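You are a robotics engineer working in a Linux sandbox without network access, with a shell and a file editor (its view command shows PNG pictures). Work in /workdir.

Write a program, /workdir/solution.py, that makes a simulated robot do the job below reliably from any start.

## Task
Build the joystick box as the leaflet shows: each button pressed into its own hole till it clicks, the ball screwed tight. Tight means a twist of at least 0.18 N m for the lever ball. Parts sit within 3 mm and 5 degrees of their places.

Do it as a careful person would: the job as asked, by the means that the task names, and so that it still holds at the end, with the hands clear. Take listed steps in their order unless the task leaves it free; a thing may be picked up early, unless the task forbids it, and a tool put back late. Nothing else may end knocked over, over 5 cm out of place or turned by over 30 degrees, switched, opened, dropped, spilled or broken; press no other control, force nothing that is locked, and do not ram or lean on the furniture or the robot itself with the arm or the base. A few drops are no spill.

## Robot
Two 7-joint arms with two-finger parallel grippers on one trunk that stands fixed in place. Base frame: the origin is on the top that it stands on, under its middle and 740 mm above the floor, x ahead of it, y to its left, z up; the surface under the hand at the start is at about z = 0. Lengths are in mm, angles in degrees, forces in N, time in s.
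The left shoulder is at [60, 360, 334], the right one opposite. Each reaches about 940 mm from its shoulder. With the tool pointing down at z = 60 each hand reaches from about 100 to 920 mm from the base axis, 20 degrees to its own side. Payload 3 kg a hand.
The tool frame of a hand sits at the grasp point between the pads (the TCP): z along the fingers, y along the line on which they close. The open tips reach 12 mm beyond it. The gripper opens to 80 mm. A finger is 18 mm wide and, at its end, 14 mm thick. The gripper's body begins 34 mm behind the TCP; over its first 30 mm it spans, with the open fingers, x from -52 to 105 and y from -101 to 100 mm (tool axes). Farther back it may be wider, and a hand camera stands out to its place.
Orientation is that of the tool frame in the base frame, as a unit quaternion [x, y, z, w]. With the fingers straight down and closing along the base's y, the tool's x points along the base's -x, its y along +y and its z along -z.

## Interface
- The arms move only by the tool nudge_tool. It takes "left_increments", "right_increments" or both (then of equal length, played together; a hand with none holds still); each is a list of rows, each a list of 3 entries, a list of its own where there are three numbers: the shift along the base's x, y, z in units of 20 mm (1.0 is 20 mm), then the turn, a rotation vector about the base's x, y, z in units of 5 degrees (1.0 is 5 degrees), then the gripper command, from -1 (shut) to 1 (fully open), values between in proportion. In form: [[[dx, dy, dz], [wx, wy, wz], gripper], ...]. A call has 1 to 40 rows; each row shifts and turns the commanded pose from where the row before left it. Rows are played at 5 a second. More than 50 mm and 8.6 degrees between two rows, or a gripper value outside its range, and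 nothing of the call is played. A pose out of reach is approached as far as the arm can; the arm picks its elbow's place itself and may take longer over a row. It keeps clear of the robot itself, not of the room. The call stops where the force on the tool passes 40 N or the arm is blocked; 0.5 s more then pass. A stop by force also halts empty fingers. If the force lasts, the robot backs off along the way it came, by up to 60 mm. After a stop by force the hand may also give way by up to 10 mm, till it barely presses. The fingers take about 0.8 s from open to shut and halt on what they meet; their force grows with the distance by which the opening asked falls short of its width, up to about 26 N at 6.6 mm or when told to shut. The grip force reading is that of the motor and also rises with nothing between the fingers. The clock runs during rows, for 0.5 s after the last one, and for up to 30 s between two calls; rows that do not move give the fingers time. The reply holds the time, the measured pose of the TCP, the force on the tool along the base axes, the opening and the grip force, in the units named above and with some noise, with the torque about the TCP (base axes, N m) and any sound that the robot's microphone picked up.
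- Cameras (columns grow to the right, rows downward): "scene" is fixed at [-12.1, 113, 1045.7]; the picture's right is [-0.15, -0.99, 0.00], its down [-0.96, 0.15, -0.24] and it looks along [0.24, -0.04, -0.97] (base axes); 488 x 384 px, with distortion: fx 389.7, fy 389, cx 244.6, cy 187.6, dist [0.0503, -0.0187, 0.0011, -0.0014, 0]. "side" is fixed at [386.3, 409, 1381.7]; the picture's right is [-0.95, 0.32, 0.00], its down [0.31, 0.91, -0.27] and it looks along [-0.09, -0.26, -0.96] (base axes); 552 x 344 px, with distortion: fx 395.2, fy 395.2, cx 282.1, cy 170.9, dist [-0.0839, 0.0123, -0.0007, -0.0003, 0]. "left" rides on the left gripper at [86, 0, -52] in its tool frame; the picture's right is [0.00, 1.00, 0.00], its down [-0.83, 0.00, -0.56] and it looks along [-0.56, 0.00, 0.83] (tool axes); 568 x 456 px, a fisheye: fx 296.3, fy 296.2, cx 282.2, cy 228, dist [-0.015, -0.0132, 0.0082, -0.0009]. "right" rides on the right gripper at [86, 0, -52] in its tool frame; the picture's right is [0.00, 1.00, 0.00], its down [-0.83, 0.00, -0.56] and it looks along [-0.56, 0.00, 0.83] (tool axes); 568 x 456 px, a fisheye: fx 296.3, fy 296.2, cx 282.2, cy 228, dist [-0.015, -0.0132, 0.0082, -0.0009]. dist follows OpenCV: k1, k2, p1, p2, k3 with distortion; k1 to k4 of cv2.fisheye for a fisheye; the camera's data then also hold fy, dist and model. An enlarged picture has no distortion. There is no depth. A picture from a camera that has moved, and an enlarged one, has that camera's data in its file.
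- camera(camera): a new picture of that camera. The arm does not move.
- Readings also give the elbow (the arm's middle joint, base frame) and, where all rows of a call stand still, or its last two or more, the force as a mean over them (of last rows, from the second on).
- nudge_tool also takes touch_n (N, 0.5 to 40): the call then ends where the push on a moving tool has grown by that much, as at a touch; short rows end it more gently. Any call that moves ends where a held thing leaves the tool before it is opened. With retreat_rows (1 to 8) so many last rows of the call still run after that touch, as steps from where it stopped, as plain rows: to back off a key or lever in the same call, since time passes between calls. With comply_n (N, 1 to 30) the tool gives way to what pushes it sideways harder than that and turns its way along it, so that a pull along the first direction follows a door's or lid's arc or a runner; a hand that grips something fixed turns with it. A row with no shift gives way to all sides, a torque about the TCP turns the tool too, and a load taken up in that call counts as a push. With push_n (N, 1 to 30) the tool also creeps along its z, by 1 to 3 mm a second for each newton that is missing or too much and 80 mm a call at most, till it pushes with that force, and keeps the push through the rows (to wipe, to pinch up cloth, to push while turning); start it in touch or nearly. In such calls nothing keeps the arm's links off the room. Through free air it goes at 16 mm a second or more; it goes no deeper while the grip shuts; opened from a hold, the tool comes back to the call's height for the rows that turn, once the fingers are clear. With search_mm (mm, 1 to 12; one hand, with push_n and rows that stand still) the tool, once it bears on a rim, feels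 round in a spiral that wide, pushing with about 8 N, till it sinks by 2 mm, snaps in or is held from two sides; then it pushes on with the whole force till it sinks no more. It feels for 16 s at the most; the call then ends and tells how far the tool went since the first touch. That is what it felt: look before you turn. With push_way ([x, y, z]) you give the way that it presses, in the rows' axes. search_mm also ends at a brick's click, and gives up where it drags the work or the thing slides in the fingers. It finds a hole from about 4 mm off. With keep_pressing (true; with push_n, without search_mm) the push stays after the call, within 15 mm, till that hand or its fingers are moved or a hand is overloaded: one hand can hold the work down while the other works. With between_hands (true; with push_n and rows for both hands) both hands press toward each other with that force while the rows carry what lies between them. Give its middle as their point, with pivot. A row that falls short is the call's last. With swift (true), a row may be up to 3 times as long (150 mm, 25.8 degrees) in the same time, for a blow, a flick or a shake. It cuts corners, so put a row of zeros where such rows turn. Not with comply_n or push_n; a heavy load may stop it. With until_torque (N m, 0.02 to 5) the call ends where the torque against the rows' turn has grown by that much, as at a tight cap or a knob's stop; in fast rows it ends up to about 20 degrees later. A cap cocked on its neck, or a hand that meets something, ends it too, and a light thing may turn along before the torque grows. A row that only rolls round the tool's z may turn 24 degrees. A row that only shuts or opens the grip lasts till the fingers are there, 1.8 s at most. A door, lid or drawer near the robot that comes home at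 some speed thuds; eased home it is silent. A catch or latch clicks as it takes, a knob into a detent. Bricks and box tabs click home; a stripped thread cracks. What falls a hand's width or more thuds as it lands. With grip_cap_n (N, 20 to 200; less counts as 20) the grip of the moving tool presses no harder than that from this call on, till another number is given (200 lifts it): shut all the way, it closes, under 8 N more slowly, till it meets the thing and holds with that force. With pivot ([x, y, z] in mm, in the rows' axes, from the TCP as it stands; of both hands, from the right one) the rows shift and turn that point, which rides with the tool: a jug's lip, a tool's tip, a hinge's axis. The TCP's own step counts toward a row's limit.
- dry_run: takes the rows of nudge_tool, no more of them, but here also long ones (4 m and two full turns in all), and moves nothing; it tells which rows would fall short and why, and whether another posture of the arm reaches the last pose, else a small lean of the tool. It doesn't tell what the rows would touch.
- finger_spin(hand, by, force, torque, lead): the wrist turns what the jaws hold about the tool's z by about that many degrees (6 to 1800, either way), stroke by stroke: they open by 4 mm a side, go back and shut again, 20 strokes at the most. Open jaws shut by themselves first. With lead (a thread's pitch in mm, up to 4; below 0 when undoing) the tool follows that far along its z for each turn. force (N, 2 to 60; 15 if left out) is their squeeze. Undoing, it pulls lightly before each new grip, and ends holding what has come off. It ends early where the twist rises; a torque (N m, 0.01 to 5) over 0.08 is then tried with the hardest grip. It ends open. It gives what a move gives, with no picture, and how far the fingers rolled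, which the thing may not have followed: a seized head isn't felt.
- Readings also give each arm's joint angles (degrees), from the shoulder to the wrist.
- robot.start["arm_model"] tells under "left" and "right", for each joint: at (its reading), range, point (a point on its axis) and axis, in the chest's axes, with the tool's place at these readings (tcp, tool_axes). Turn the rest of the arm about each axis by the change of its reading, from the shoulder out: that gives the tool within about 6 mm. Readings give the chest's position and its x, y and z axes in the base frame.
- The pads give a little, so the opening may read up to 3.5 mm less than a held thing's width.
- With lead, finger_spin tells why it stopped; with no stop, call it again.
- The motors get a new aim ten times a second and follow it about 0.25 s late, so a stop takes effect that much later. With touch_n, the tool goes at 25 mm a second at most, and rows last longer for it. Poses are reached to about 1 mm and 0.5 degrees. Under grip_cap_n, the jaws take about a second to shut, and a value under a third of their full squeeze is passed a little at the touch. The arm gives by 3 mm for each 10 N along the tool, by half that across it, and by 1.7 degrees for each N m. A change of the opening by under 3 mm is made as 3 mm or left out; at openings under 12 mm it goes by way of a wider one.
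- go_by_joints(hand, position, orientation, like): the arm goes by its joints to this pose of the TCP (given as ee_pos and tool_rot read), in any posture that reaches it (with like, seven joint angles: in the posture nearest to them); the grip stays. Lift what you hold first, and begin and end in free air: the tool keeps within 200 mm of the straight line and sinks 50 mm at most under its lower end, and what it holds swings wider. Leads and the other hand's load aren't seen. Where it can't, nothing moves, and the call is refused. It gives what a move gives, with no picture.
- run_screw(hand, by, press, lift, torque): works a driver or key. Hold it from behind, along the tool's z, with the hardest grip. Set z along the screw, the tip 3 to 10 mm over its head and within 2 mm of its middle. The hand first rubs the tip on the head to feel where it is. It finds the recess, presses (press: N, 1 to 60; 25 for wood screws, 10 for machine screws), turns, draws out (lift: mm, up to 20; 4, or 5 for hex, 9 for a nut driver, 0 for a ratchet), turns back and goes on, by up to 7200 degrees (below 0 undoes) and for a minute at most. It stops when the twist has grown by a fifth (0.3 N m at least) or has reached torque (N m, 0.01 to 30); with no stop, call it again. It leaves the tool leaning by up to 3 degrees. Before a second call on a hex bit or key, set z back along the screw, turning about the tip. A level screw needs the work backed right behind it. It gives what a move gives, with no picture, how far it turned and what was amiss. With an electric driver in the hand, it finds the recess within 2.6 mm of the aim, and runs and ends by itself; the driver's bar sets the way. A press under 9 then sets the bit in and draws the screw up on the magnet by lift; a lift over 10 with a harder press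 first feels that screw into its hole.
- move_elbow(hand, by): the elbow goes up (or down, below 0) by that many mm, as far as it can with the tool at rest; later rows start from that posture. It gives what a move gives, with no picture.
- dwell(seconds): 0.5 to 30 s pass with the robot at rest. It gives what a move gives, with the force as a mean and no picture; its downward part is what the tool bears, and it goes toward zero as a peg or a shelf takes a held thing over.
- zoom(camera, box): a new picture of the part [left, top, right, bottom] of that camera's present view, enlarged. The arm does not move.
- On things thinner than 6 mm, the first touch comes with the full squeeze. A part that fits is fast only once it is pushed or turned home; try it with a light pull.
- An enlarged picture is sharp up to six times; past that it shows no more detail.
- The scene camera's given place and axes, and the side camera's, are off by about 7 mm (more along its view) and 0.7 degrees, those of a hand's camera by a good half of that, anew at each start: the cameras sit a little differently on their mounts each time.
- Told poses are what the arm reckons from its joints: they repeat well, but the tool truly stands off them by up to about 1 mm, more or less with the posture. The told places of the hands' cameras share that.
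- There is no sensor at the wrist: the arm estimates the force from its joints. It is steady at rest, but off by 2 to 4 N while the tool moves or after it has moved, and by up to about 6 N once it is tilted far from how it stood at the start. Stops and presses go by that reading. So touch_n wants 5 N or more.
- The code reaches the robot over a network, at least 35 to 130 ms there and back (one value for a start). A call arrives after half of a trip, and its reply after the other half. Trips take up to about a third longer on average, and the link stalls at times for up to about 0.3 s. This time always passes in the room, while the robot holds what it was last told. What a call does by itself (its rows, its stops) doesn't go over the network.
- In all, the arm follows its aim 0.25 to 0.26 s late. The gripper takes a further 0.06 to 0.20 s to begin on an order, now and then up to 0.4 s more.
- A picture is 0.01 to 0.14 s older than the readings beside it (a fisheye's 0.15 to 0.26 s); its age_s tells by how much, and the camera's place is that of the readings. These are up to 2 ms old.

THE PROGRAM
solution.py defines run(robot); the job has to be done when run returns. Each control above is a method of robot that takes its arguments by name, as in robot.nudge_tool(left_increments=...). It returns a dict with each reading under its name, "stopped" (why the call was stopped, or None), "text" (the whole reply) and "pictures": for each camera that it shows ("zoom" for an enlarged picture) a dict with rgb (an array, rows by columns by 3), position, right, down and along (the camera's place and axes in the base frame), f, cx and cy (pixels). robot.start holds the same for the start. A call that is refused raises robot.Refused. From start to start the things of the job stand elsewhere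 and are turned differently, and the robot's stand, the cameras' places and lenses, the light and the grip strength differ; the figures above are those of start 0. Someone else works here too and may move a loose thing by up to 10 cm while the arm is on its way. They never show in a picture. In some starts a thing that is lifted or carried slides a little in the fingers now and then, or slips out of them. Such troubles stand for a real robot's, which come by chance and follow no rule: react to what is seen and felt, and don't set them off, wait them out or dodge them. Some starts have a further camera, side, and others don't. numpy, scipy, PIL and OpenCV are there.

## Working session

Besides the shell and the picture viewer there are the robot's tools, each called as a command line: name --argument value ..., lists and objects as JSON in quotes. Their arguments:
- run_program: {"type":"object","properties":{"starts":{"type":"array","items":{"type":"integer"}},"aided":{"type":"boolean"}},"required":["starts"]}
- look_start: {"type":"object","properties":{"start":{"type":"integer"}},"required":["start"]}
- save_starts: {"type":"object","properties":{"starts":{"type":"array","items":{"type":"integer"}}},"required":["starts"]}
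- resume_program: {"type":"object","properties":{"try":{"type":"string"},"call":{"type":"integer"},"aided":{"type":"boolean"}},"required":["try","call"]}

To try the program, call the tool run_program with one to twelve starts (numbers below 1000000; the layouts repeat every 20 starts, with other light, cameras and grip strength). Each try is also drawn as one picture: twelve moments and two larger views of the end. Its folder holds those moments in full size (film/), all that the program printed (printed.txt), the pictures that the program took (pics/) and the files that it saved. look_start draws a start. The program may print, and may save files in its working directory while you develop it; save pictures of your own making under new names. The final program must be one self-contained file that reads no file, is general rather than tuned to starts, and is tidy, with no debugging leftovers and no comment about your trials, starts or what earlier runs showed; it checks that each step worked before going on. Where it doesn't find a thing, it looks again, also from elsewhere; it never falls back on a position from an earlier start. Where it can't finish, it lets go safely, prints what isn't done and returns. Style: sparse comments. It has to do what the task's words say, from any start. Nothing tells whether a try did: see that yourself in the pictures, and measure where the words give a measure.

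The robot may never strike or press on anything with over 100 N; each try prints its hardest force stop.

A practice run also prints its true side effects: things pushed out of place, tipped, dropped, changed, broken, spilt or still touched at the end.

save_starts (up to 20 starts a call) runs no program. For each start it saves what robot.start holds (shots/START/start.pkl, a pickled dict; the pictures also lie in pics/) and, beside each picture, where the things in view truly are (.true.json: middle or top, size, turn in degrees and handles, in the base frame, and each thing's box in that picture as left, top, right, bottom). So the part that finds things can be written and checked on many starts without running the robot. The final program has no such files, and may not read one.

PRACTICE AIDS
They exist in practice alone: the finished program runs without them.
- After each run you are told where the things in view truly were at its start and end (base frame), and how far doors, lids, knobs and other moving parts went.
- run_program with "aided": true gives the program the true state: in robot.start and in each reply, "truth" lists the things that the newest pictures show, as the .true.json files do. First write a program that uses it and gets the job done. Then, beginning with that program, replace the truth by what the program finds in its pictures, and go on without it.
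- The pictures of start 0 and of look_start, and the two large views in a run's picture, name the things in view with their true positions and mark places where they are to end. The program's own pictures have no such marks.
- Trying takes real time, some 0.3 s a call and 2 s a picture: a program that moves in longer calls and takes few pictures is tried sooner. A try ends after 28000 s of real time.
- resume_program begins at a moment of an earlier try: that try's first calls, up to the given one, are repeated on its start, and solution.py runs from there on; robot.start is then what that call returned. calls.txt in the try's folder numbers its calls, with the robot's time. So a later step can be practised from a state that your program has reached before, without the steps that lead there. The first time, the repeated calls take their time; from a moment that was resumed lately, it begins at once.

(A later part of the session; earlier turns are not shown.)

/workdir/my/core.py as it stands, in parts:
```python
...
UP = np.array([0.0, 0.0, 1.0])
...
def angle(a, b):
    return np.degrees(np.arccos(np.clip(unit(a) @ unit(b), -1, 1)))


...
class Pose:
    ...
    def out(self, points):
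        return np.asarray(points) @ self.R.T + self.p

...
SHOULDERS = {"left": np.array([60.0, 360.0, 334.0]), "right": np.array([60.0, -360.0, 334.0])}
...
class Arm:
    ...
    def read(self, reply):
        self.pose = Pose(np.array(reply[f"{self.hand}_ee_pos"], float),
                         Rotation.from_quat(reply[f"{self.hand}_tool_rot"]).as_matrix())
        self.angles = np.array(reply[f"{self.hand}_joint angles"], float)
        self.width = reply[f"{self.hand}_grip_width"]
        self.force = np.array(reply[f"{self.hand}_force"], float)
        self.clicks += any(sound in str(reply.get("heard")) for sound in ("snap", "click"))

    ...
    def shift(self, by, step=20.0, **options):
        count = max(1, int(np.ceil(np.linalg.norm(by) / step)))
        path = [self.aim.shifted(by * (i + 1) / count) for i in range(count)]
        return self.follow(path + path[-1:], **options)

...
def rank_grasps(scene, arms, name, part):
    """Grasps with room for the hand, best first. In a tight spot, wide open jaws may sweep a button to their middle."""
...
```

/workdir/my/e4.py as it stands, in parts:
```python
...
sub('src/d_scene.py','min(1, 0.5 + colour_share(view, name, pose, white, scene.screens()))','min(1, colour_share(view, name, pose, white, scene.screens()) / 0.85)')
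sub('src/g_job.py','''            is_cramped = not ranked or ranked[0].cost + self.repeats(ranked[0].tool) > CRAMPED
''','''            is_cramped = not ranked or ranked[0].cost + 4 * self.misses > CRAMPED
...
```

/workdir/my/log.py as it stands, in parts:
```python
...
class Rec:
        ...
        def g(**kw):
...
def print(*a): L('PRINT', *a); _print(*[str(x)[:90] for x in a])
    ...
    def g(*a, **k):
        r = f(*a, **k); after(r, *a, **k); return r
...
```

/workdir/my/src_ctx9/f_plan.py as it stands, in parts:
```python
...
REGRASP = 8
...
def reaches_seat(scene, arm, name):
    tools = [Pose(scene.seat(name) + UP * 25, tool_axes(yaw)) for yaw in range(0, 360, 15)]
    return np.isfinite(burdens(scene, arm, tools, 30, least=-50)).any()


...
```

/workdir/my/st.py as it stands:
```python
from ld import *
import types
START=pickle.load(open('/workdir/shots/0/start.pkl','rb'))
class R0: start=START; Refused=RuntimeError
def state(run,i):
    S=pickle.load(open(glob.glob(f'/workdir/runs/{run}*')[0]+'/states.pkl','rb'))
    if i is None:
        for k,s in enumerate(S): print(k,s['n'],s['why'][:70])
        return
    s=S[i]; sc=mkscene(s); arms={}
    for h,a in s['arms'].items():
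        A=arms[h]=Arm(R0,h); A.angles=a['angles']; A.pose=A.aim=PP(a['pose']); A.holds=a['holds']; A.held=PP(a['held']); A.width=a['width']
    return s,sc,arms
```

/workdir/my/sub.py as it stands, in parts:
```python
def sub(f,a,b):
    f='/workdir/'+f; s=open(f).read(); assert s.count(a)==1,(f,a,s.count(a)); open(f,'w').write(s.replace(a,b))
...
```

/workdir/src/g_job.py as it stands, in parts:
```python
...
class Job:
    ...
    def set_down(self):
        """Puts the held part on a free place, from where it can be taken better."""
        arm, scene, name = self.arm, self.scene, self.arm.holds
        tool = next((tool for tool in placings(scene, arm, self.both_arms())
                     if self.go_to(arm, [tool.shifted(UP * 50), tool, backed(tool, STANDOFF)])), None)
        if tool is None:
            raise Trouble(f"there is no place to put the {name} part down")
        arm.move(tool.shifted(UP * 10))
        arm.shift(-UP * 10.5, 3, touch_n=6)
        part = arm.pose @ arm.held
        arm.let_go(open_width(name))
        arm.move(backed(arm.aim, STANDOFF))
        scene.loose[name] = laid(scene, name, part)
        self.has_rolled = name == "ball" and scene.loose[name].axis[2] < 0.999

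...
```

run_program --starts '[699,691,697,702,707,716]' --aided true

```text
start 699: the program ran to its end; ended at 903 s after 544 calls; force stops 0; side effects: none; picture: runs/044_start699/film.png
truly, at the start (base frame, mm): shaft sleeve middle [421.0, 279.0, 25.0], turned -79.0 degrees; dust washer middle [325.0, 311.0, 22.0], turned 90.0 degrees; large red arcade button middle [107.0, -192.0, 15.0], turned -111.0 degrees; large yellow arcade button middle [336.0, -125.0, 24.0], turned -179.0 degrees; large green arcade button middle [252.0, -80.0, 24.0], turned 90.0 degrees; large blue arcade button middle [442.0, -302.0, 24.0], turned -128.0 degrees; large white arcade button middle [291.0, -265.0, 24.0], turned -141.0 degrees; large orange arcade button middle [500.0, -183.0, 24.0], turned -88.0 degrees; small teal arcade button middle [400.0, -207.0, 24.0], turned 45.0 degrees; small purple arcade button middle [435.0, -125.0, 24.0], turned 90.0 degrees; lever ball middle [269.0, 445.0, 26.0], turned -97.0 degrees; joystick box leaflet middle [645.0, 73.0, 133.0], turned -92.0 degrees; joystick case middle [385.0, 85.0, 55.0], turned -90.0 degrees; grey project board middle [375.0, 85.0, 5.0], turned -90.0 degrees; peg rest middle [325.0, 345.0, 17.0], turned -90.0 degrees
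truly, at the end (base frame, mm): shaft sleeve middle [373.0, 174.0, 75.0], turned -78.0 degrees; dust washer middle [373.0, 173.0, 60.0], turned 78.0 degrees; large red arcade button middle [107.0, -192.0, 15.0], turned -111.0 degrees; large yellow arcade button middle [336.0, -125.0, 24.0], turned -179.0 degrees; large green arcade button middle [252.0, -80.0, 24.0], turned 90.0 degrees; large blue arcade button middle [442.0, -302.0, 24.0], turned -128.0 degrees; large white arcade button middle [291.0, -265.0, 24.0], turned -141.0 degrees; large orange arcade button middle [500.0, -183.0, 24.0], turned -89.0 degrees; small teal arcade button middle [400.0, -207.0, 24.0], turned 45.0 degrees; small purple arcade button middle [435.0, -125.0, 24.0], turned 90.0 degrees; lever ball middle [372.0, 174.0, 107.0], turned 177.0 degrees
0.05:-80-/280 0.05:-7-/418 0.05:-80-/286 0.05:-16T/63 0.05:+74-/90 0.12:+164-/90 0.18:-105-/90 0.25:-15-/90 0.32:+12T/21 0.32:+15T/1 0.40:+18T/1 0.40:+19T/1 0.50:+22T/40
undo +22:-0.02 +19:-0.16 +17:-0.01 +14:0.05 +12:-0.10 +9:-0.23 +6:-0.06 +4:-0.14 +1:-0.23 -2:0.03 -5:0.04 -7:-0.17 -10:-0.17
do -8:-0.22 -4:-0.05 -1:0.06 +2:0.21 +5:-0.02 +8:-0.08 +11:-0.03 +14:0.03 +17:0.07 +20:-0.07 +23:-0.13 +26:0.14

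start 691: the program ran to its end; ended at 827 s after 508 calls; force stops 0; side effects: none; picture: runs/044_start691/film.png
truly, at the start (base frame, mm): shaft sleeve middle [515.0, 357.0, 25.0], turned 125.0 degrees; dust washer middle [325.0, 361.0, 22.0], turned 90.0 degrees; large red arcade button middle [210.0, -162.0, 19.0], turned -20.0 degrees; large yellow arcade button middle [383.0, -74.0, 24.0], turned 44.0 degrees; large green arcade button middle [241.0, 110.0, 24.0], turned 155.0 degrees; large blue arcade button middle [402.0, -288.0, 16.0], turned -1.0 degrees; large white arcade button middle [294.0, -140.0, 24.0], turned -121.0 degrees; large orange arcade button middle [466.0, -224.0, 24.0], turned -128.0 degrees; small teal arcade button middle [471.0, -138.0, 24.0], turned -142.0 degrees; small purple arcade button middle [519.0, -82.0, 24.0], turned 90.0 degrees; lever ball middle [384.0, 408.0, 26.0], turned -30.0 degrees; joystick box leaflet middle [650.0, 135.0, 133.0], turned -90.0 degrees; peg rest middle [325.0, 395.0, 17.0], turned -90.0 degrees; joystick case middle [385.0, 135.0, 55.0], turned -90.0 degrees; grey project board middle [375.0, 135.0, 5.0], turned -90.0 degrees
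truly, at the end (base frame, mm): shaft sleeve middle [372.0, 224.0, 75.0], turned 120.0 degrees; dust washer middle [372.0, 224.0, 60.0], turned 89.0 degrees; large red arcade button middle [210.0, -162.0, 19.0], turned -20.0 degrees; large yellow arcade button middle [383.0, -74.0, 24.0], turned 44.0 degrees; large green arcade button middle [241.0, 110.0, 24.0], turned 155.0 degrees; large blue arcade button middle [402.0, -288.0, 16.0], turned -1.0 degrees; large white arcade button middle [294.0, -140.0, 24.0], turned -121.0 degrees; large orange arcade button middle [466.0, -224.0, 24.0], turned -128.0 degrees; small teal arcade button middle [471.0, -138.0, 24.0], turned -142.0 degrees; small purple arcade button middle [519.0, -82.0, 24.0], turned 90.0 degrees; lever ball middle [373.0, 224.0, 107.0], turned -59.0 degrees
0.05:-71-/291 0.05:-121-/302 0.05:-166T/318 0.05:-77-/90 0.05:+13-/90 0.12:+102-/90 0.18:-169-/90 0.25:-80-/90 0.32:+5-/90 0.32:+11T/1 0.40:+16T/1 0.40:+20T/23 0.50:+21T/1
undo +22:-0.04 +21:-0.32 +18:-0.28 +15:-0.27 +12:-0.24 +9:-0.26 +6:-0.21 +3:-0.23 +0:-0.20 -3:-0.16 -6:-0.18 -9:-0.26 -12:-0.09
do -9:-0.13 -6:-0.24 -3:-0.24 +0:-0.23 +3:-0.15 +6:-0.15 +9:-0.16 +11:-0.10 +14:-0.13 +17:-0.12 +20:0.02 +22:-0.07

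start 697: the program ran to its end; ended at 778 s after 520 calls; force stops 0; side effects: none; picture: runs/044_start697/film.png
truly, at the start (base frame, mm): shaft sleeve middle [470.0, 207.0, 25.0], turned 86.0 degrees; dust washer middle [275.0, 261.0, 22.0], turned 90.0 degrees; large red arcade button middle [111.0, -211.0, 15.0], turned 70.0 degrees; large yellow arcade button middle [384.0, -218.0, 24.0], turned 104.0 degrees; large green arcade button middle [154.0, 15.0, 16.0], turned 108.0 degrees; large blue arcade button middle [411.0, -296.0, 24.0], turned -50.0 degrees; large white arcade button middle [258.0, -300.0, 24.0], turned -36.0 degrees; large orange arcade button middle [264.0, -155.0, 24.0], turned 36.0 degrees; small teal arcade button middle [473.0, -247.0, 24.0], turned -64.0 degrees; small purple arcade button middle [461.0, -180.0, 24.0], turned 38.0 degrees; lever ball middle [353.0, 370.0, 26.0], turned -131.0 degrees; joystick box leaflet middle [602.0, 51.0, 133.0], turned -89.0 degrees; joystick case middle [335.0, 35.0, 55.0], turned -90.0 degrees; grey project board middle [325.0, 35.0, 5.0], turned -90.0 degrees
truly, at the end (base frame, mm): shaft sleeve middle [320.0, 120.0, 75.0], turned 51.0 degrees; dust washer middle [320.0, 120.0, 60.0], turned 78.0 degrees; large red arcade button middle [111.0, -211.0, 15.0], turned 70.0 degrees; large yellow arcade button middle [384.0, -218.0, 24.0], turned 104.0 degrees; large green arcade button middle [154.0, 15.0, 16.0], turned 108.0 degrees; large blue arcade button middle [411.0, -296.0, 24.0], turned -50.0 degrees; large white arcade button middle [258.0, -300.0, 24.0], turned -36.0 degrees; large orange arcade button middle [264.0, -155.0, 24.0], turned 36.0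 degrees; small teal arcade button middle [473.0, -247.0, 24.0], turned -64.0 degrees; small purple arcade button middle [461.0, -180.0, 24.0], turned 38.0 degrees; lever ball middle [320.0, 120.0, 107.0], turned -163.0 degrees
0.05:+12-/358 0.05:-109-/590 0.05:-3T/455 0.05:+0T/0 0.05:+6T/0 0.12:+9T/0 0.18:+11T/1 0.25:+13T/1 0.32:+16T/1 0.32:+19T/1 0.40:+21T/29 0.40:+21T/1 0.50:+22T/62
undo +22:0.13 +20:0.05 +18:0.00 +17:0.00 +16:-0.02 +13:-0.05 +11:0.04 +8:-0.04 +5:-0.10 +2:-0.02 -1:-0.07 -4:-0.04 -7:0.05
do -4:0.05 -1:-0.02 +2:0.01 +5:-0.01 +7:-0.02 +10:0.05 +13:0.05 +16:0.03 +19:0.04 +21:0.17 +24:0.20 +26:0.23

start 702: the program ran to its end; ended at 663 s after 531 calls; force stops 0; side effects: none; picture: runs/044_start702/film.png
truly, at the start (base frame, mm): shaft sleeve middle [492.0, 142.0, 25.0], turned -13.0 degrees; dust washer middle [325.0, 311.0, 22.0], turned 90.0 degrees; large red arcade button middle [138.0, -215.0, 15.0], turned 88.0 degrees; large yellow arcade button middle [484.0, -222.0, 24.0], turned 144.0 degrees; large green arcade button middle [183.0, 151.0, 15.0], turned -155.0 degrees; large blue arcade button middle [383.0, -243.0, 24.0], turned -16.0 degrees; large white arcade button middle [229.0, -127.0, 24.0], turned 19.0 degrees; large orange arcade button middle [331.0, -392.0, 15.0], turned -38.0 degrees; small teal arcade button middle [349.0, -100.0, 24.0], turned -21.0 degrees; small purple arcade button middle [508.0, -119.0, 24.0], turned -158.0 degrees; lever ball middle [370.0, 455.0, 26.0], turned 135.0 degrees; joystick box leaflet middle [647.0, 78.0, 133.0], turned -90.0 degrees; peg rest middle [325.0, 345.0, 17.0], turned -90.0 degrees; joystick case middle [385.0, 85.0, 55.0], turned -90.0 degrees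; grey project board middle [375.0, 85.0, 5.0], turned -90.0 degrees
truly, at the end (base frame, mm): shaft sleeve middle [373.0, 173.0, 75.0], turned -70.0 degrees; dust washer middle [373.0, 172.0, 60.0], turned 79.0 degrees; large red arcade button middle [138.0, -215.0, 15.0], turned 88.0 degrees; large yellow arcade button middle [484.0, -222.0, 24.0], turned 144.0 degrees; large green arcade button middle [183.0, 151.0, 15.0], turned -155.0 degrees; large blue arcade button middle [383.0, -243.0, 24.0], turned -16.0 degrees; large white arcade button middle [229.0, -127.0, 24.0], turned 19.0 degrees; large orange arcade button middle [331.0, -392.0, 15.0], turned -38.0 degrees; small teal arcade button middle [349.0, -100.0, 24.0], turned -21.0 degrees; small purple arcade button middle [508.0, -119.0, 24.0], turned -158.0 degrees; lever ball middle [373.0, 173.0, 109.0], turned -112.0 degrees
0.05:+39T/39 0.05:+128-/90 0.05:-142-/90 0.12:-53-/90 0.18:+37-/90 0.25:+126-/90 0.32:-144-/90 0.32:-54-/90 0.40:+36-/90 0.40:+127-/90 0.50:-143-/90
undo -143:-0.26 -146:-0.08 -149:0.07 -152:-0.10 -155:-0.07 -158:-0.04 -161:-0.19 -164:-0.19 -167:-0.23 -170:-0.04 -173:-0.13 -176:-0.25 -179:-0.27
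do -176:-0.14 -173:-0.14 -170:-0.13 -168:-0.17 -165:-0.20 -162:-0.14 -158:-0.04 -155:-0.15 -152:-0.05 -150:0.00 -146:0.04 -144:0.08

start 707: the program ran to its end; ended at 682 s after 508 calls; force stops 0; side effects: none; picture: runs/044_start707/film.png
truly, at the start (base frame, mm): shaft sleeve middle [480.0, 247.0, 25.0], turned -84.0 degrees; dust washer middle [325.0, 311.0, 22.0], turned 90.0 degrees; large red arcade button middle [194.0, -153.0, 16.0], turned -108.0 degrees; large yellow arcade button middle [283.0, -342.0, 15.0], turned 109.0 degrees; large green arcade button middle [235.0, 178.0, 24.0], turned -65.0 degrees; large blue arcade button middle [405.0, -232.0, 24.0], turned -5.0 degrees; large white arcade button middle [195.0, -259.0, 16.0], turned -105.0 degrees; large orange arcade button middle [353.0, -196.0, 24.0], turned 109.0 degrees; small teal arcade button middle [338.0, -340.0, 15.0], turned -40.0 degrees; small purple arcade button middle [487.0, -117.0, 24.0], turned 47.0 degrees; lever ball middle [365.0, 451.0, 26.0], turned -131.0 degrees; joystick box leaflet middle [641.0, 95.0, 133.0], turned -90.0 degrees; peg rest middle [325.0, 345.0, 17.0], turned -90.0 degrees; joystick case middle [385.0, 85.0, 55.0], turned -90.0 degrees; grey project board middle [375.0, 85.0, 5.0], turned -90.0 degrees
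truly, at the end (base frame, mm): shaft sleeve middle [374.0, 173.0, 75.0], turned -45.0 degrees; dust washer middle [373.0, 173.0, 60.0], turned 78.0 degrees; large red arcade button middle [194.0, -153.0, 16.0], turned -108.0 degrees; large yellow arcade button middle [283.0, -342.0, 15.0], turned 109.0 degrees; large green arcade button middle [235.0, 178.0, 24.0], turned -65.0 degrees; large blue arcade button middle [405.0, -232.0, 24.0], turned -5.0 degrees; large white arcade button middle [195.0, -259.0, 16.0], turned -105.0 degrees; large orange arcade button middle [353.0, -196.0, 24.0], turned 108.0 degrees; small teal arcade button middle [338.0, -340.0, 15.0], turned -40.0 degrees; small purple arcade button middle [487.0, -117.0, 24.0], turned 47.0 degrees; lever ball middle [374.0, 174.0, 109.0], turned -48.0 degrees
0.05:+129T/129 0.05:+151T/22 0.05:-119-/90 0.12:-29-/90 0.18:+61-/90 0.25:+152-/90 0.32:-118-/90 0.32:-28-/90 0.40:+62-/90 0.40:+153-/90 0.50:-117-/90
undo -117:0.01 -120:0.05 -123:0.08 -126:-0.00 -128:0.01 -131:0.04 -134:0.02 -137:0.05 -140:0.06 -144:0.13 -147:0.08 -150:0.05 -153:0.10
do -150:0.15 -147:0.11 -144:0.06 -141:0.05 -138:0.07 -135:0.12 -132:0.07 -129:0.12 -125:0.06 -123:0.09 -120:0.07 -116:0.04

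start 716: the program ran to its end; ended at 725 s after 520 calls; force stops 0; side effects: none; picture: runs/044_start716/film.png
truly, at the start (base frame, mm): shaft sleeve middle [510.0, 241.0, 25.0], turned -38.0 degrees; dust washer middle [325.0, 361.0, 22.0], turned 90.0 degrees; large red arcade button middle [196.0, -208.0, 16.0], turned 93.0 degrees; large yellow arcade button middle [468.0, -208.0, 24.0], turned -120.0 degrees; large green arcade button middle [234.0, 8.0, 24.0], turned -76.0 degrees; large blue arcade button middle [389.0, -247.0, 24.0], turned 29.0 degrees; large white arcade button middle [281.0, -168.0, 24.0], turned -9.0 degrees; large orange arcade button middle [194.0, -250.0, 16.0], turned 166.0 degrees; small teal arcade button middle [403.0, -95.0, 24.0], turned 14.0 degrees; small purple arcade button middle [456.0, -54.0, 24.0], turned -107.0 degrees; lever ball middle [493.0, 367.0, 26.0], turned -7.0 degrees; joystick box leaflet middle [646.0, 140.0, 133.0], turned -90.0 degrees; peg rest middle [325.0, 395.0, 17.0], turned -90.0 degrees; joystick case middle [385.0, 135.0, 55.0], turned -90.0 degrees; grey project board middle [375.0, 135.0, 5.0], turned -90.0 degrees
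truly, at the end (base frame, mm): shaft sleeve middle [375.0, 217.0, 75.0], turned -52.0 degrees; dust washer middle [374.0, 217.0, 60.0], turned 90.0 degrees; large red arcade button middle [196.0, -208.0, 16.0], turned 93.0 degrees; large yellow arcade button middle [468.0, -208.0, 24.0], turned -120.0 degrees; large green arcade button middle [234.0, 8.0, 24.0], turned -76.0 degrees; large blue arcade button middle [389.0, -247.0, 24.0], turned 29.0 degrees; large white arcade button middle [281.0, -168.0, 24.0], turned -9.0 degrees; large orange arcade button middle [194.0, -250.0, 16.0], turned 166.0 degrees; small teal arcade button middle [403.0, -95.0, 24.0], turned 14.0 degrees; small purple arcade button middle [456.0, -54.0, 24.0], turned -107.0 degrees; lever ball middle [375.0, 218.0, 108.0], turned -125.0 degrees
0.05:+34-/380 0.05:+47T/13 0.05:+90T/43 0.05:+113T/23 0.12:-157-/90 0.18:-68-/90 0.25:+22-/90 0.32:+112-/90 0.32:-159-/90 0.40:-69-/90 0.40:+20-/90 0.50:+110-/90
undo +110:0.08 +107:0.10 +104:0.04 +101:0.07 +98:0.04 +95:0.08 +92:0.12 +89:0.20 +86:0.16 +83:0.15 +80:0.09 +77:0.12 +74:0.11
do +77:0.03 +80:-0.03 +83:-0.01 +86:-0.02 +89:0.01 +92:-0.03 +95:-0.00 +98:0.02 +101:0.05 +104:0.09 +107:0.12 +110:0.12
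```

```bash
cd /workdir && for d in runs/03[358]* runs/043*; do grep -H "slipped out" $d/log.txt | grep PRINT | sed 's/runs.//; s/.log.txt//; s/PRINT the//; s/part slipped.*//'; done | awk '{print $NF}' | sort | uniq -c; for d in runs/03[358]* runs/043*; do grep -B3 -H "PRINT the ball part slipped" $d/log.txt | cut -c1-260; done; cat src/f_plan.py
```

```text
      5 ball
      1 blue
      4 green
      3 orange
      2 red
      2 teal
      1 washer
      1 white
runs/035_start638/log.txt-[587 634]     settled [0.2 0.1 0.3] aim [0. 0. 0.] rot [0.2 0.2 0.2]
runs/035_start638/log.txt-[590 639] PICKED ball left w 33.0 lean 0 q [ -9.1   5.7  -0.4 155.9  -0.3  18.6 -46.7]
runs/035_start638/log.txt-[594 640]      nudge_tool {} [446.1, 368.6, 108.1] F [0.5, 2.8, -1.9] w 0.0 None stopped in row 3 (left hand): the held thing left the tool; the commanded pose i []
runs/035_start638/log.txt:[594 640] PRINT the ball part slipped out of the fingers
runs/038_start680/log.txt-[657 709]     settled [-0.2  0.2 -0.1] aim [0. 0. 0.] rot [ 0.  -0.1 -0.1]
runs/038_start680/log.txt-[660 714] PICKED ball left w 33.0 lean -0 q [-69.9  -8.   57.  171.1  26.9  14.7 -16.9]
runs/038_start680/log.txt-[673 723]      nudge_tool {} [391.7, 317.8, 123.1] F [-0.5, -1.2, -0.5] w 0.0 thud stopped in row 3 (left hand): the held thing left the tool; the commanded pose i []
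runs/038_start680/log.txt:[673 723] PRINT the ball part slipped out of the fingers
--
runs/038_start680/log.txt-[732 800]      nudge_tool {'touch_n': 10} [477.9, 433.2, 27.0] F [-0.7, 1.5, -1.6] w 47.3 None  []
runs/038_start680/log.txt-[732 800]     settled [0.4 0.  0.3] aim [0. 0. 0.] rot [-0.2  0.   0.1]
runs/038_start680/log.txt-[735 804]      nudge_tool {} [497.6, 404.5, 78.2] F [-1.7, 1.8, -1.8] w 0.0 None stopped in row 6 (left hand): the held thing left the tool; the commanded pose i []
runs/038_start680/log.txt:[735 804] PRINT the ball part slipped out of the fingers
runs/043_start694/log.txt-[841 951]     settled [-0.3  0.4  0.3] aim [0. 0. 0.] rot [0.2 0.  0.2]
runs/043_start694/log.txt-[844 956] PICKED ball right w 33.0 lean -20 q [ 53.1  63.   28.1  67.6 -19.3  38.2 -27.8]
runs/043_start694/log.txt-[860 972]      nudge_tool {} [435.4, -209.5, 261.0] F [-2.0, -0.2, -0.9] w 0.0 thud stopped in row 17 (right hand): the held thing left the tool; the commanded pose []
runs/043_start694/log.txt:[860 972] PRINT the ball part slipped out of the fingers
runs/043_start699/log.txt-[692 771]     settled [-0.6  0.2  0.2] aim [0. 0. 0.] rot [ 0.1 -0.   0.1]
runs/043_start699/log.txt-[695 777] PICKED ball left w 33.3 lean 0 q [ -5.3   7.4   1.6 153.3  -0.9  19.3 -47.7]
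runs/043_start699/log.txt-[699 779]      nudge_tool {} [450.0, 291.7, 114.1] F [1.1, -0.8, -0.6] w 3.3 None stopped in row 5 (left hand): the held thing left the tool; the commanded pose i []
runs/043_start699/log.txt:[699 779] PRINT the ball part slipped out of the fingers


STANDOFF, HOVER = 65.0, 22.0
REGRASP = 8
ROLLS = (0, 30, -30, 60, -60)
LEANS = range(-25, 51, 5)  # that the hand can take close to the table
UPS_IN_HAND = np.array([UP @ tool_axes(0, lean) for lean in LEANS])


@dataclass
class Handling:
    """How a kind of part is gripped and fitted."""
    width: float
    grips: tuple  # places along the part's axis
    backs: tuple  # how far behind that place the TCP may stay
    fitting_leans: tuple  # of the tool against the part's axis
    standing_tilt: float  # it comes to stand if it is let go with no more than this
    entry: float  # heights over the seat: where it meets the case or the lever,
    inside: float  # where it is surely guided,
    releases: tuple  # and where it may be let go


HANDLING = {name: Handling(2 * SHAPES[name].radius, (8,), (5,), (-20, 35), 20, 20, 16.5, (13,)) for name in HOLES}
HANDLING["sleeve"] = Handling(14, (11, 0), (0, 7, 13), (-20, 80), 7, 41, 25, (1, 12, 22))
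HANDLING["washer"] = Handling(38, (0,), (7.5, 11.5), (-15, 30), 60, 32, 26, (5, 8, 12))
HANDLING["ball"] = Handling(35, (0,), (0,), (-2, 2), 16, 9, 6.5, (0,))


@dataclass
class Grasp:
    cost: float
    arm: Arm
    tool: Pose
    opening: float


def open_width(name):
    return HANDLING[name].width + 12


def box_points(low, high, spacing):
    """Points on the edges of a box and on the face that looks along z."""
    axes = [np.linspace(a, b, int(np.ceil((b - a) / spacing)) + 1) for a, b in zip(low, high)]
    points = np.stack(np.meshgrid(*axes), -1).reshape(-1, 3)
    faces = (np.isclose(points, low) | np.isclose(points, high)).sum(1)
    return points[(faces > 1) | np.isclose(points[:, 2], high[2])]


@lru_cache
def hand_points(opening):
    """Points on the hand and in the wrist behind it, and the margin that each wants."""
    boxes = [(box, 7, 0) for box in hand_boxes(opening)[:2]] + [(box, 12, 1) for box in hand_boxes(opening)[2:6]]
    boxes += [(box, 15, 3) for box in hand_boxes(opening)[6:] + CAMERA_BOXES]
    parts = [(box_points(*box, spacing), margin) for box, spacing, margin in boxes]
    wrist = ((135, 50), (175, 55), (215, 68), (260, 68), (290, 50))
    parts += [(-behind * UP[None], radius) for behind, radius in wrist]
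    return (np.vstack([points for points, _ in parts]),
            np.concatenate([np.full(len(points), margin) for points, margin in parts]))


def clearance(scene, points, margins, without=None):
    """The floor is known well, so its gap counts fourfold."""
    return np.minimum(scene.gap(points, without) - margins, 4 * (scene.floor_gap(points) - margins)).min(1)


def room(scene, poses, opening, without=None, load=(), exact_above=-8):
    """The clearance of the hand and its load at each pose. Plain collisions are only judged roughly."""
    places, axes = stacked(poses)
    points, margins = hand_points(round(opening))
    points, margins = np.vstack([points, *load]), np.r_[margins, np.zeros(len(load))]
    gaps = np.zeros(len(poses))
    for every in (37, 7, 1):
        near = gaps > min(exact_above, -8)
        if near.any():
            placed = places[near, None] + points[::every] @ axes[near].transpose(0, 2, 1)
            gaps[near] = clearance(scene, placed, margins[::every], without)
    return gaps


def arm_room(scene, arm, angles):
    return clearance(scene, *arm.chain.balls(angles))


def strains(scene, arm, angles):
    """How awkward each posture is; endless where it cannot be taken."""
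    margins, gaps = arm.chain.margins(angles), arm_room(scene, arm, np.nan_to_num(angles))
    cost = (1.5 * ((angles[:, 6] + 45) / 100) ** 2 + np.abs(angles[:, 2]) / 60 + np.maximum(0, 20 - gaps) / 10
            + np.maximum(0, 12 - margins).sum(1) / 3 + np.maximum(0, 104 - angles[:, 3]) / 25)
    return np.where((margins.min(1) > 3) & (gaps > 0), cost, np.inf)


def backed(tool, by):
    return tool.shifted(-by * tool.axis)


def burdens(scene, arm, tools, opening, without=None, least=1.5):
    """How awkward and how cramped each tool pose is, with the way there; endless where it cannot be taken."""
    gaps = room(scene, tools, opening, without)
    costs = np.array([angle(tool.axis, -UP) for tool in tools]) / 30 + 0.7 * np.maximum(0, 10 - gaps)
    costs[gaps <= least] = np.inf
    ways = [pose for tool, gap in zip(tools, gaps) if gap > least for pose in (tool, backed(tool, STANDOFF))]
    if ways:
        rolled = np.array([strains(scene, arm, arm.chain.postures(ways, roll)) for roll in ROLLS])
        costs[gaps > least] += rolled.reshape(len(ROLLS), -1, 2).max(2).min(0)
    return costs


def cheapest(costs, options):
    return [options[i] for i in np.argsort(costs) if np.isfinite(costs[i])]


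def turning(arm, tools):
    return np.array([np.linalg.norm(turn_between(arm.aim.R, tool.R)) for tool in tools])


def ways_out(scene, hand, pose):
    """Poses ever farther out in the open from a pose."""
    def in_the_open(height, reach):
        place = np.r_[np.clip(pose.p[0], 260, scene.leaflet.p[0] - 60), pose.p[1], 0]
        shoulder = SHOULDERS[hand] * [1, 1, 0]
        place = shoulder + unit(place - shoulder) * max(reach, np.linalg.norm(place - shoulder))
        return place + UP * max(height, pose.p[2])

    return [Pose(np.r_[pose.p[:2], max(150, pose.p[2])], pose.R), Pose(in_the_open(160, 340), pose.R),
            Pose(in_the_open(260, 400), pose.R), Pose(in_the_open(280, 430), turn(swing(pose.axis, -UP)) @ pose.R)]


def find_route(scene, arm, stops):
    """Postures on a clear way to the first of the stops, from where the tool can glide on to the others."""
    chain, ends = arm.chain, [arm.pose, stops[0]]
    load = arm.held.out(SHAPES[arm.holds].skin[::3]) if arm.holds else ()
    spare = room(scene, ends, arm.width, load=load, exact_above=-np.inf) - 2
    least_for_arm = min(0, arm_room(scene, arm, arm.angles[None])[0] - 2)
    onward = [pose for a, b in zip(stops, stops[1:]) for pose in glide(a, b)]

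    @lru_cache
    def is_clear(first, last):
        postures = strides(np.array(first), np.array(last), 2)
        poses = chain.poses(postures)
        needed = [gap + 0.1 * np.linalg.norm(stacked(poses)[0] - end.p, axis=1) for gap, end in zip(spare, ends)]
        needed = np.minimum(np.min(needed, axis=0), 18)
        return (arm_room(scene, arm, postures).min() > least_for_arm
                and np.all(room(scene, poses, arm.width, load=load, exact_above=needed.min()) >= needed))

    def corners(pose, angles):
        postures = np.vstack([chain.postures(ways_out(scene, arm.hand, pose), roll) for roll in (angles[2], 0)])
        usable = postures[chain.margins(postures).min(1) > 3]
        return [tuple(angles), *dict.fromkeys(map(tuple, usable.round()))]

    outs = corners(arm.pose, arm.angles)
    arrivals = np.vstack([chain.postures(stops[:1], roll) for roll in ROLLS])
    for arrival in cheapest(strains(scene, arm, arrivals), arrivals):
        after = chain.track(arrival, onward)
        if chain.margins(after).min() < 1.5 or arm_room(scene, arm, after).min() < 0:
            continue
        ins = corners(stops[0], arrival)
        for i, j in sorted(product(range(len(outs)), range(len(ins))), key=sum):
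            route = [outs[0]] * (i > 0) + [outs[i], ins[j]] + [ins[0]] * (j > 0)
            if all(map(is_clear, route, route[1:])):
                return np.array(route)
    return None


def lean_in_hand(axis):
    """The pitch that the tool needs to have a part upright whose axis it holds like this."""
    return np.copysign(angle(axis, -UP), axis[0])


def suits_fitting(name, axis):
    least, most = HANDLING[name].fitting_leans
    return least - 1 <= lean_in_hand(axis) <= most + 1 and abs(axis[1]) < 0.1


def settled(name, axis):
    """The axis with which a part comes to rest when it is let go."""
    tilt = angle(axis, UP)
    if tilt <= HANDLING[name].standing_tilt or name == "washer":
        return UP
    if name in HOLES:
        return -UP if tilt > 113 else tilted(83, heading(axis))
    return axis if name == "ball" else tilted(90, heading(axis))


def grasp_cost(name, axis):
    """A part is fitted as it is gripped, or stood up first, or turned over in more than one go."""
    if suits_fitting(name, axis):
        return abs(lean_in_hand(axis)) / 12
    tilt = np.degrees(np.arccos(min(1, (UPS_IN_HAND @ axis).max())))
    rest = angle(settled(name, tilted(tilt, 0)), UP)
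    return REGRASP + (3 + rest / 15 if rest > 1 else tilt / 6)


def grasps(name, part):
    """The ways to grip a part, as cost and tool pose: across its axis, or just anyhow to move it."""
    how, yaws = HANDLING[name], np.arange(0, 360, 7.5)
    for axis in (part.axis, -part.axis) if name == "sleeve" else (part.axis,):
        across = unit(np.cross(UP, axis + [1e-4, 0, 0]))
        frame = np.c_[np.cross(across, axis), across, axis]
        for lean in range(-160, 161, 5):
            cost = grasp_cost(name, UP @ tool_axes(0, lean))
            for axes in frame @ turn(np.outer(yaws, UP)) @ tool_axes(0, lean):
                if axes[2, 2] < -0.55 and abs(axes[2, 1]) < 0.36:
                    for (i, grip), (j, back) in product(enumerate(how.grips), enumerate(how.backs)):
                        yield cost + 6 * abs(axes[2, 1]) + i + j, Pose(part.p + axis * grip - axes[:, 2] * back, axes)
    for yaw, lean in product(yaws, LEANS):
        axes = tool_axes(yaw, lean)
        cost = max(2 * REGRASP, grasp_cost(name, part.axis @ axes))
        if name == "washer":
            lowest_corner = axes @ [-9 * np.sign(lean), 0, 12]
            yield cost + abs(lean) / 3, Pose(part.p - lowest_corner * [0.8, 0.8, 1] - UP / 2, axes)
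            continue
        by_the_ends = name != "ball" and abs(part.axis @ axes[:, 1]) > 0.95
        for off, back in product((0, 7, -7, 12) if by_the_ends else (0, 7, -7), (5, 9, 14)):
            yield cost + abs(off) / 2 + back ** 2 / 16, Pose(part.p + axes @ [off, 0, -back], axes)


def reaches_seat(scene, arm, name):
    tools = [Pose(scene.seat(name) + UP * 25, tool_axes(yaw)) for yaw in range(0, 360, 15)]
    return np.isfinite(burdens(scene, arm, tools, 30, least=-50)).any()


def rank_grasps(scene, arms, name, part):
    """Grasps with room for the hand, best first. In a tight spot, wide open jaws may sweep a button to their middle."""
    options, ranked = sorted(grasps(name, part), key=lambda grasp: grasp[0]), []
    handicaps = [0.7 * i + REGRASP * (not reaches_seat(scene, arm, name)) for i, arm in enumerate(arms)]
    for aside, first in product((0, 15, -15) if name in HOLES else (0,), range(0, len(options), 250)):
        costs = np.array([cost + abs(aside) / 3 for cost, _ in options[first:first + 250]])
        if sum(grasp.cost < costs[0] + 4 for grasp in ranked) > 40:
            continue
        tools = [tool.shifted(aside * tool.R[:, 1]) for _, tool in options[first:first + 250]]
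        opening = open_width(name) + 2 * abs(aside)
        for arm, handicap in zip(arms, handicaps):
            totals = costs + burdens(scene, arm, tools, opening, name) + handicap
            ranked += [Grasp(total, arm, tool, opening) for total, tool in zip(totals, tools) if np.isfinite(total)]
    return sorted(ranked, key=lambda grasp: grasp.cost)


def has_way_back(scene, tool, opening, without=None):
    return room(scene, [backed(tool, by) for by in (12, 25, 45, STANDOFF)], opening, without).min() > 1.5


def way_into_open(scene, arms, name, part, direction):
    """How far a part has to slide in a direction till it is easy to grip, or None if it cannot get there."""
    def gap(point):
        return min(scene.gap(point[None], name)[0], scene.ground_gap(point[None])[0])

    for distance in range(10, 301, 10):
        place = part.p + direction * distance
        if gap(place) < gap(part.p) - 3:
            return None
        if distance % 40 == 20:
            tools = [Pose(place + UP * 6, tool_axes(*at)) for at in product(range(0, 360, 15), (-20, 0, 25, 45))]
            if any(np.isfinite(burdens(scene, arm, tools, open_width(name), name, least=6)).any() for arm in arms):
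                return distance + 20
    return None


def shoves(scene, arms, name):
    """Ways to push a part into the open, best first, as the arm and the first and last pose of its shut hand."""
    part, size = scene.loose[name], SHAPES[name].half_size.min()
    costs, options = [], []
    for direction in (scene.board.R @ tilted(90, bearing) for bearing in range(0, 360, 30)):
        distance = way_into_open(scene, arms, name, part, direction)
        for aside, up in product((0, 7, -7, 12, -12), (-0.5, 0.2)) if distance else ():
            tip = part.p + np.cross(UP, direction) * aside + UP * up * size - direction * 44
            firsts = [Pose(tip - axes[:, 2] * 12 + UP * 9 * abs(axes[2, 0]), axes)
                      for axes in (tool_axes(*at) for at in product(range(0, 360, 15), LEANS))]
            for gone in range(0, distance + 21, 20):
                gaps = room(scene, [first.shifted(direction * gone) for first in firsts], 0, name)
                firsts = [first for first, gap in zip(firsts, gaps) if gap > 0]
            lasts = [first.shifted(direction * (distance + 20)) for first in firsts]
            for arm in arms if firsts else ():
                burden = np.maximum(*(burdens(scene, arm, tools, 0, name, least=0) for tools in (firsts, lasts)))
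                costs += list(burden + distance / 30 + abs(aside) / 2 + 3 * up)
                options += [(arm, first, last) for first, last in zip(firsts, lasts)]
    return cheapest(costs, options)


def facing(point, distance, axes):
    """The tool's pose with these axes whose camera has a point in plain view."""
    eye = Pose(np.zeros(3), axes) @ CAMERA
    return Pose(point - eye.out(unit(np.array([0, -0.15, 1])) * distance), axes)


def holding_at(held, place, axes):
    """The tool's pose with these axes that has the middle of a held part at a place."""
    return Pose(place - axes @ held.p, axes)


def uprighted(held, axes):
    """The tool's axes nearest to these that have a held part upright."""
    return turn(swing(axes @ held.axis, UP)) @ axes


def free_places(scene, hands):
    """Flat places with room all round and far from the table's edges, the handiest for these hands first."""
    on_board = np.array([[x, y, 0] for x in range(-150, 260, 25) for y in range(-500, 501, 25)])
    grid = scene.board.out(on_board)
    grid[:, 2] = scene.floor(grid)
    gaps = scene.gap(grid + UP * 15)
    reaches = np.array([np.linalg.norm((grid - SHOULDERS[hand])[:, :2], axis=1) for hand in hands])
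    cost = np.abs(reaches - 450).max(0) + 3 * np.maximum(0, 120 - gaps)
    cost += 1.2 * np.maximum(0, np.abs(on_board[:, :2]) - [140, 300]).sum(1)
    places = []
    for i in np.argsort(cost):
        if gaps[i] > 35 and scene.is_flat(grid[i], 36) and all(np.linalg.norm(grid[i] - at) > 60 for at in places):
            places.append(grid[i])
    return places[:8]


def placings(scene, arm, arms):
    """Tool poses that put the held part on a free place: as upright as can be, and handy for the next grasp."""
    name, held, opening = arm.holds, arm.held, open_width(arm.holds)
    places = free_places(scene, [arm.hand] if reaches_seat(scene, arm, name) else SHOULDERS)

    def drawback(lean):
        axis = tool_axes(0, lean) @ held.axis
        return angle(settled(name, axis), UP) + angle(settled(name, axis), axis) / 2 + abs(lean) / 10

    for lean in sorted(LEANS, key=drawback):
        tool = holding_at(held, np.zeros(3), tool_axes(0, lean))
        tips = tool.out(hand_points(round(opening))[0][:80])
        rise = max(-(tool @ held).out(SHAPES[name].skin)[:, 2].min(), 1.5 - tips[:, 2].min())
        stands = settled(name, tool.R @ held.axis)[2] > 0.999
        yaws = range(0, 360, 15 if stands else 30)
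        tools = [holding_at(held, place + UP * rise, tool_axes(yaw, lean)) for place in places for yaw in yaws]
        costs = burdens(scene, arm, tools, opening, least=4) + turning(arm, tools) / 150
        tools = cheapest(costs + np.arange(len(tools)) // len(yaws) * 0.6, tools)
        tools = [tool for tool in tools[:40] if has_way_back(scene, tool, opening)]
        if not stands:
            regrasps = [rank_grasps(scene, arms, name, laid(scene, name, tool @ held)) for tool in tools[:16]]
            tools = cheapest([ranked[0].cost + i / 8 if ranked else np.inf for i, ranked in enumerate(regrasps)], tools)
        yield from tools[:8]


def laid(scene, name, pose):
    return scene.resting(name, pose.p, -UP, settled(name, pose.axis))
```

```bash
cd /workdir/my && cat > d20.py <<'E'
from st import *
s,sc,arms=state('043_start694',0)
part=Pose(np.array([290,436,25.5]),np.eye(3)); sc.loose={'ball':part}
for a in arms.values(): a.holds=None
R=rank_grasps(sc,[arms['right'],arms['left']],'ball',part)
for h in ('left','right'):
    print(h,[(round(g.cost,1),round(angle(g.tool.axis,-UP))) for g in R if g.arm.hand==h][:4])
E
python3 d20.py
python3 - <<'E'
import re,glob,numpy as np
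S={'left':np.array([60,360]),'right':np.array([60,-360])}; out=[]
for d in glob.glob('/workdir/runs/03[358]*')+glob.glob('/workdir/runs/043*'):
    L=open(d+'/log.txt').read().splitlines()
    for i,l in enumerate(L):
        m=re.search(r'PICKED (\w+) (\w+) w \S+ lean (\S+)',l)
        if m:
            p=[x for x in L[:i] if "'touch_n': 10" in x][-1]; p=np.array(eval(re.search(r'\} (\[.*?\])',p)[1]))[:2]
            r=np.linalg.norm(p-S[m[2]])
            if r>720: out.append((round(r),m[1],m[2][0],m[3],d[-3:]))
print(sorted(out))
E
```

```text
left [(np.float64(12.5), 50), (np.float64(12.5), 50), (np.float64(12.5), 50), (np.float64(12.5), 50)]
right [(np.float64(12.2), 20), (np.float64(12.5), 20), (np.float64(14.0), 20), (np.float64(14.1), 15)]
[(720, 'washer', 'r', '0', '681'), (721, 'washer', 'r', '-0', '612'), (721, 'washer', 'r', '5', '683'), (721, 'washer', 'r', '5', '688'), (721, 'washer', 'r', '5', '695'), (722, 'washer', 'r', '0', '625'), (722, 'washer', 'r', '5', '601'), (722, 'washer', 'r', '5', '608'), (722, 'washer', 'r', '5', '619'), (722, 'washer', 'r', '5', '622'), (722, 'washer', 'r', '5', '627'), (722, 'washer', 'r', '5', '682'), (722, 'washer', 'r', '5', '685'), (722, 'washer', 'r', '5', '687'), (722, 'washer', 'r', '5', '692'), (722, 'washer', 'r', '5', '699'), (726, 'yellow', 'l', '-0', '683'), (732, 'orange', 'l', '-20', '695'), (733, 'yellow', 'l', '-0', '612'), (733, 'yellow', 'l', '0', '692'), (735, 'teal', 'l', '-90', '634'), (735, 'teal', 'l', '-90', '694'), (735, 'teal', 'l', '-95', '614'), (736, 'yellow', 'l', '0', '627'), (736, 'yellow', 'l', '0', '687'), (740, 'orange', 'l', '-100', '601'), (740, 'orange', 'l', '-100', '681'), (744, 'blue', 'l', '-0', '637'), (744, 'blue', 'l', '0', '617'), (744, 'blue', 'l', '0', '697'), (751, 'orange',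 'l', '0', '683'), (752, 'teal', 'l', '-0', '692'), (752, 'teal', 'l', '0', '612'), (752, 'washer', 'r', '0', '684'), (752, 'washer', 'r', '5', '624'), (753, 'teal', 'l', '-0', '627'), (753, 'teal', 'l', '0', '687'), (761, 'white', 'l', '0', '613'), (761, 'white', 'l', '0', '613'), (761, 'white', 'l', '0', '693'), (764, 'red', 'l', '-5', '686'), (768, 'washer', 'r', '-0', '611'), (768, 'washer', 'r', '-0', '616'), (768, 'washer', 'r', '5', '638'), (768, 'washer', 'r', '5', '680'), (769, 'washer', 'r', '5', '636'), (769, 'washer', 'r', '5', '691'), (769, 'washer', 'r', '5', '696'), (769, 'washer', 'r', '5', '698'), (774, 'blue', 'l', '-0', '613'), (774, 'blue', 'l', '-0', '613'), (774, 'blue', 'l', '0', '693'), (786, 'ball', 'r', '-0', '637'), (786, 'ball', 'r', '0', '697'), (787, 'ball', 'r', '0', '617'), (790, 'ball', 'r', '-0', '693'), (790, 'ball', 'r', '0', '613'), (791, 'ball', 'r', '0', '613'), (798, 'orange', 'l', '-5', '622'), (799, 'orange', 'l', '-5', '682'), (806, 'sleeve', 'r', '-10', '624'), (808, 'sleeve', 'r', '-10', '684'), (827, 'ball', 'r', '-20', '614'), (828, 'ball', 'r', '-20', '634'), (829, 'ball', 'r', '-20', '694'), (844, 'teal', 'r', '60', '694')]
```

```bash
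cd /workdir/my && python3 - <<'E'
from sub import *
sub('src/f_plan.py','''    handicaps = [0.7 * i + REGRASP * (not reaches_seat(scene, arm, name)) for i, arm in enumerate(arms)]
''','''    handicaps = [0.7 * i + REGRASP * (not reaches_seat(scene, arm, name))
                 + max(0, np.linalg.norm((part.p - SHOULDERS[arm.hand])[:2]) - 750) / 40 for i, arm in enumerate(arms)]
''')
sub('src/g_job.py','''        arm.shift(-UP * 10.5, 3, touch_n=6)
''','''        arm.shift(-UP * 10.5, 1.5, touch_n=6)
''')
E
python3 build.py log && python3 check.py && python3 d20.py && rm -rf src_ctx10 && cp -r ../src src_ctx10
```

```text
undefined set() unused {'button', 'collections'}
methods unused []
long [] 1841 lines
left [(np.float64(12.5), 50), (np.float64(12.5), 50), (np.float64(12.5), 50), (np.float64(12.5), 50)]
right [(np.float64(14.2), 20), (np.float64(14.5), 20), (np.float64(16.0), 20), (np.float64(16.0), 15)]
```

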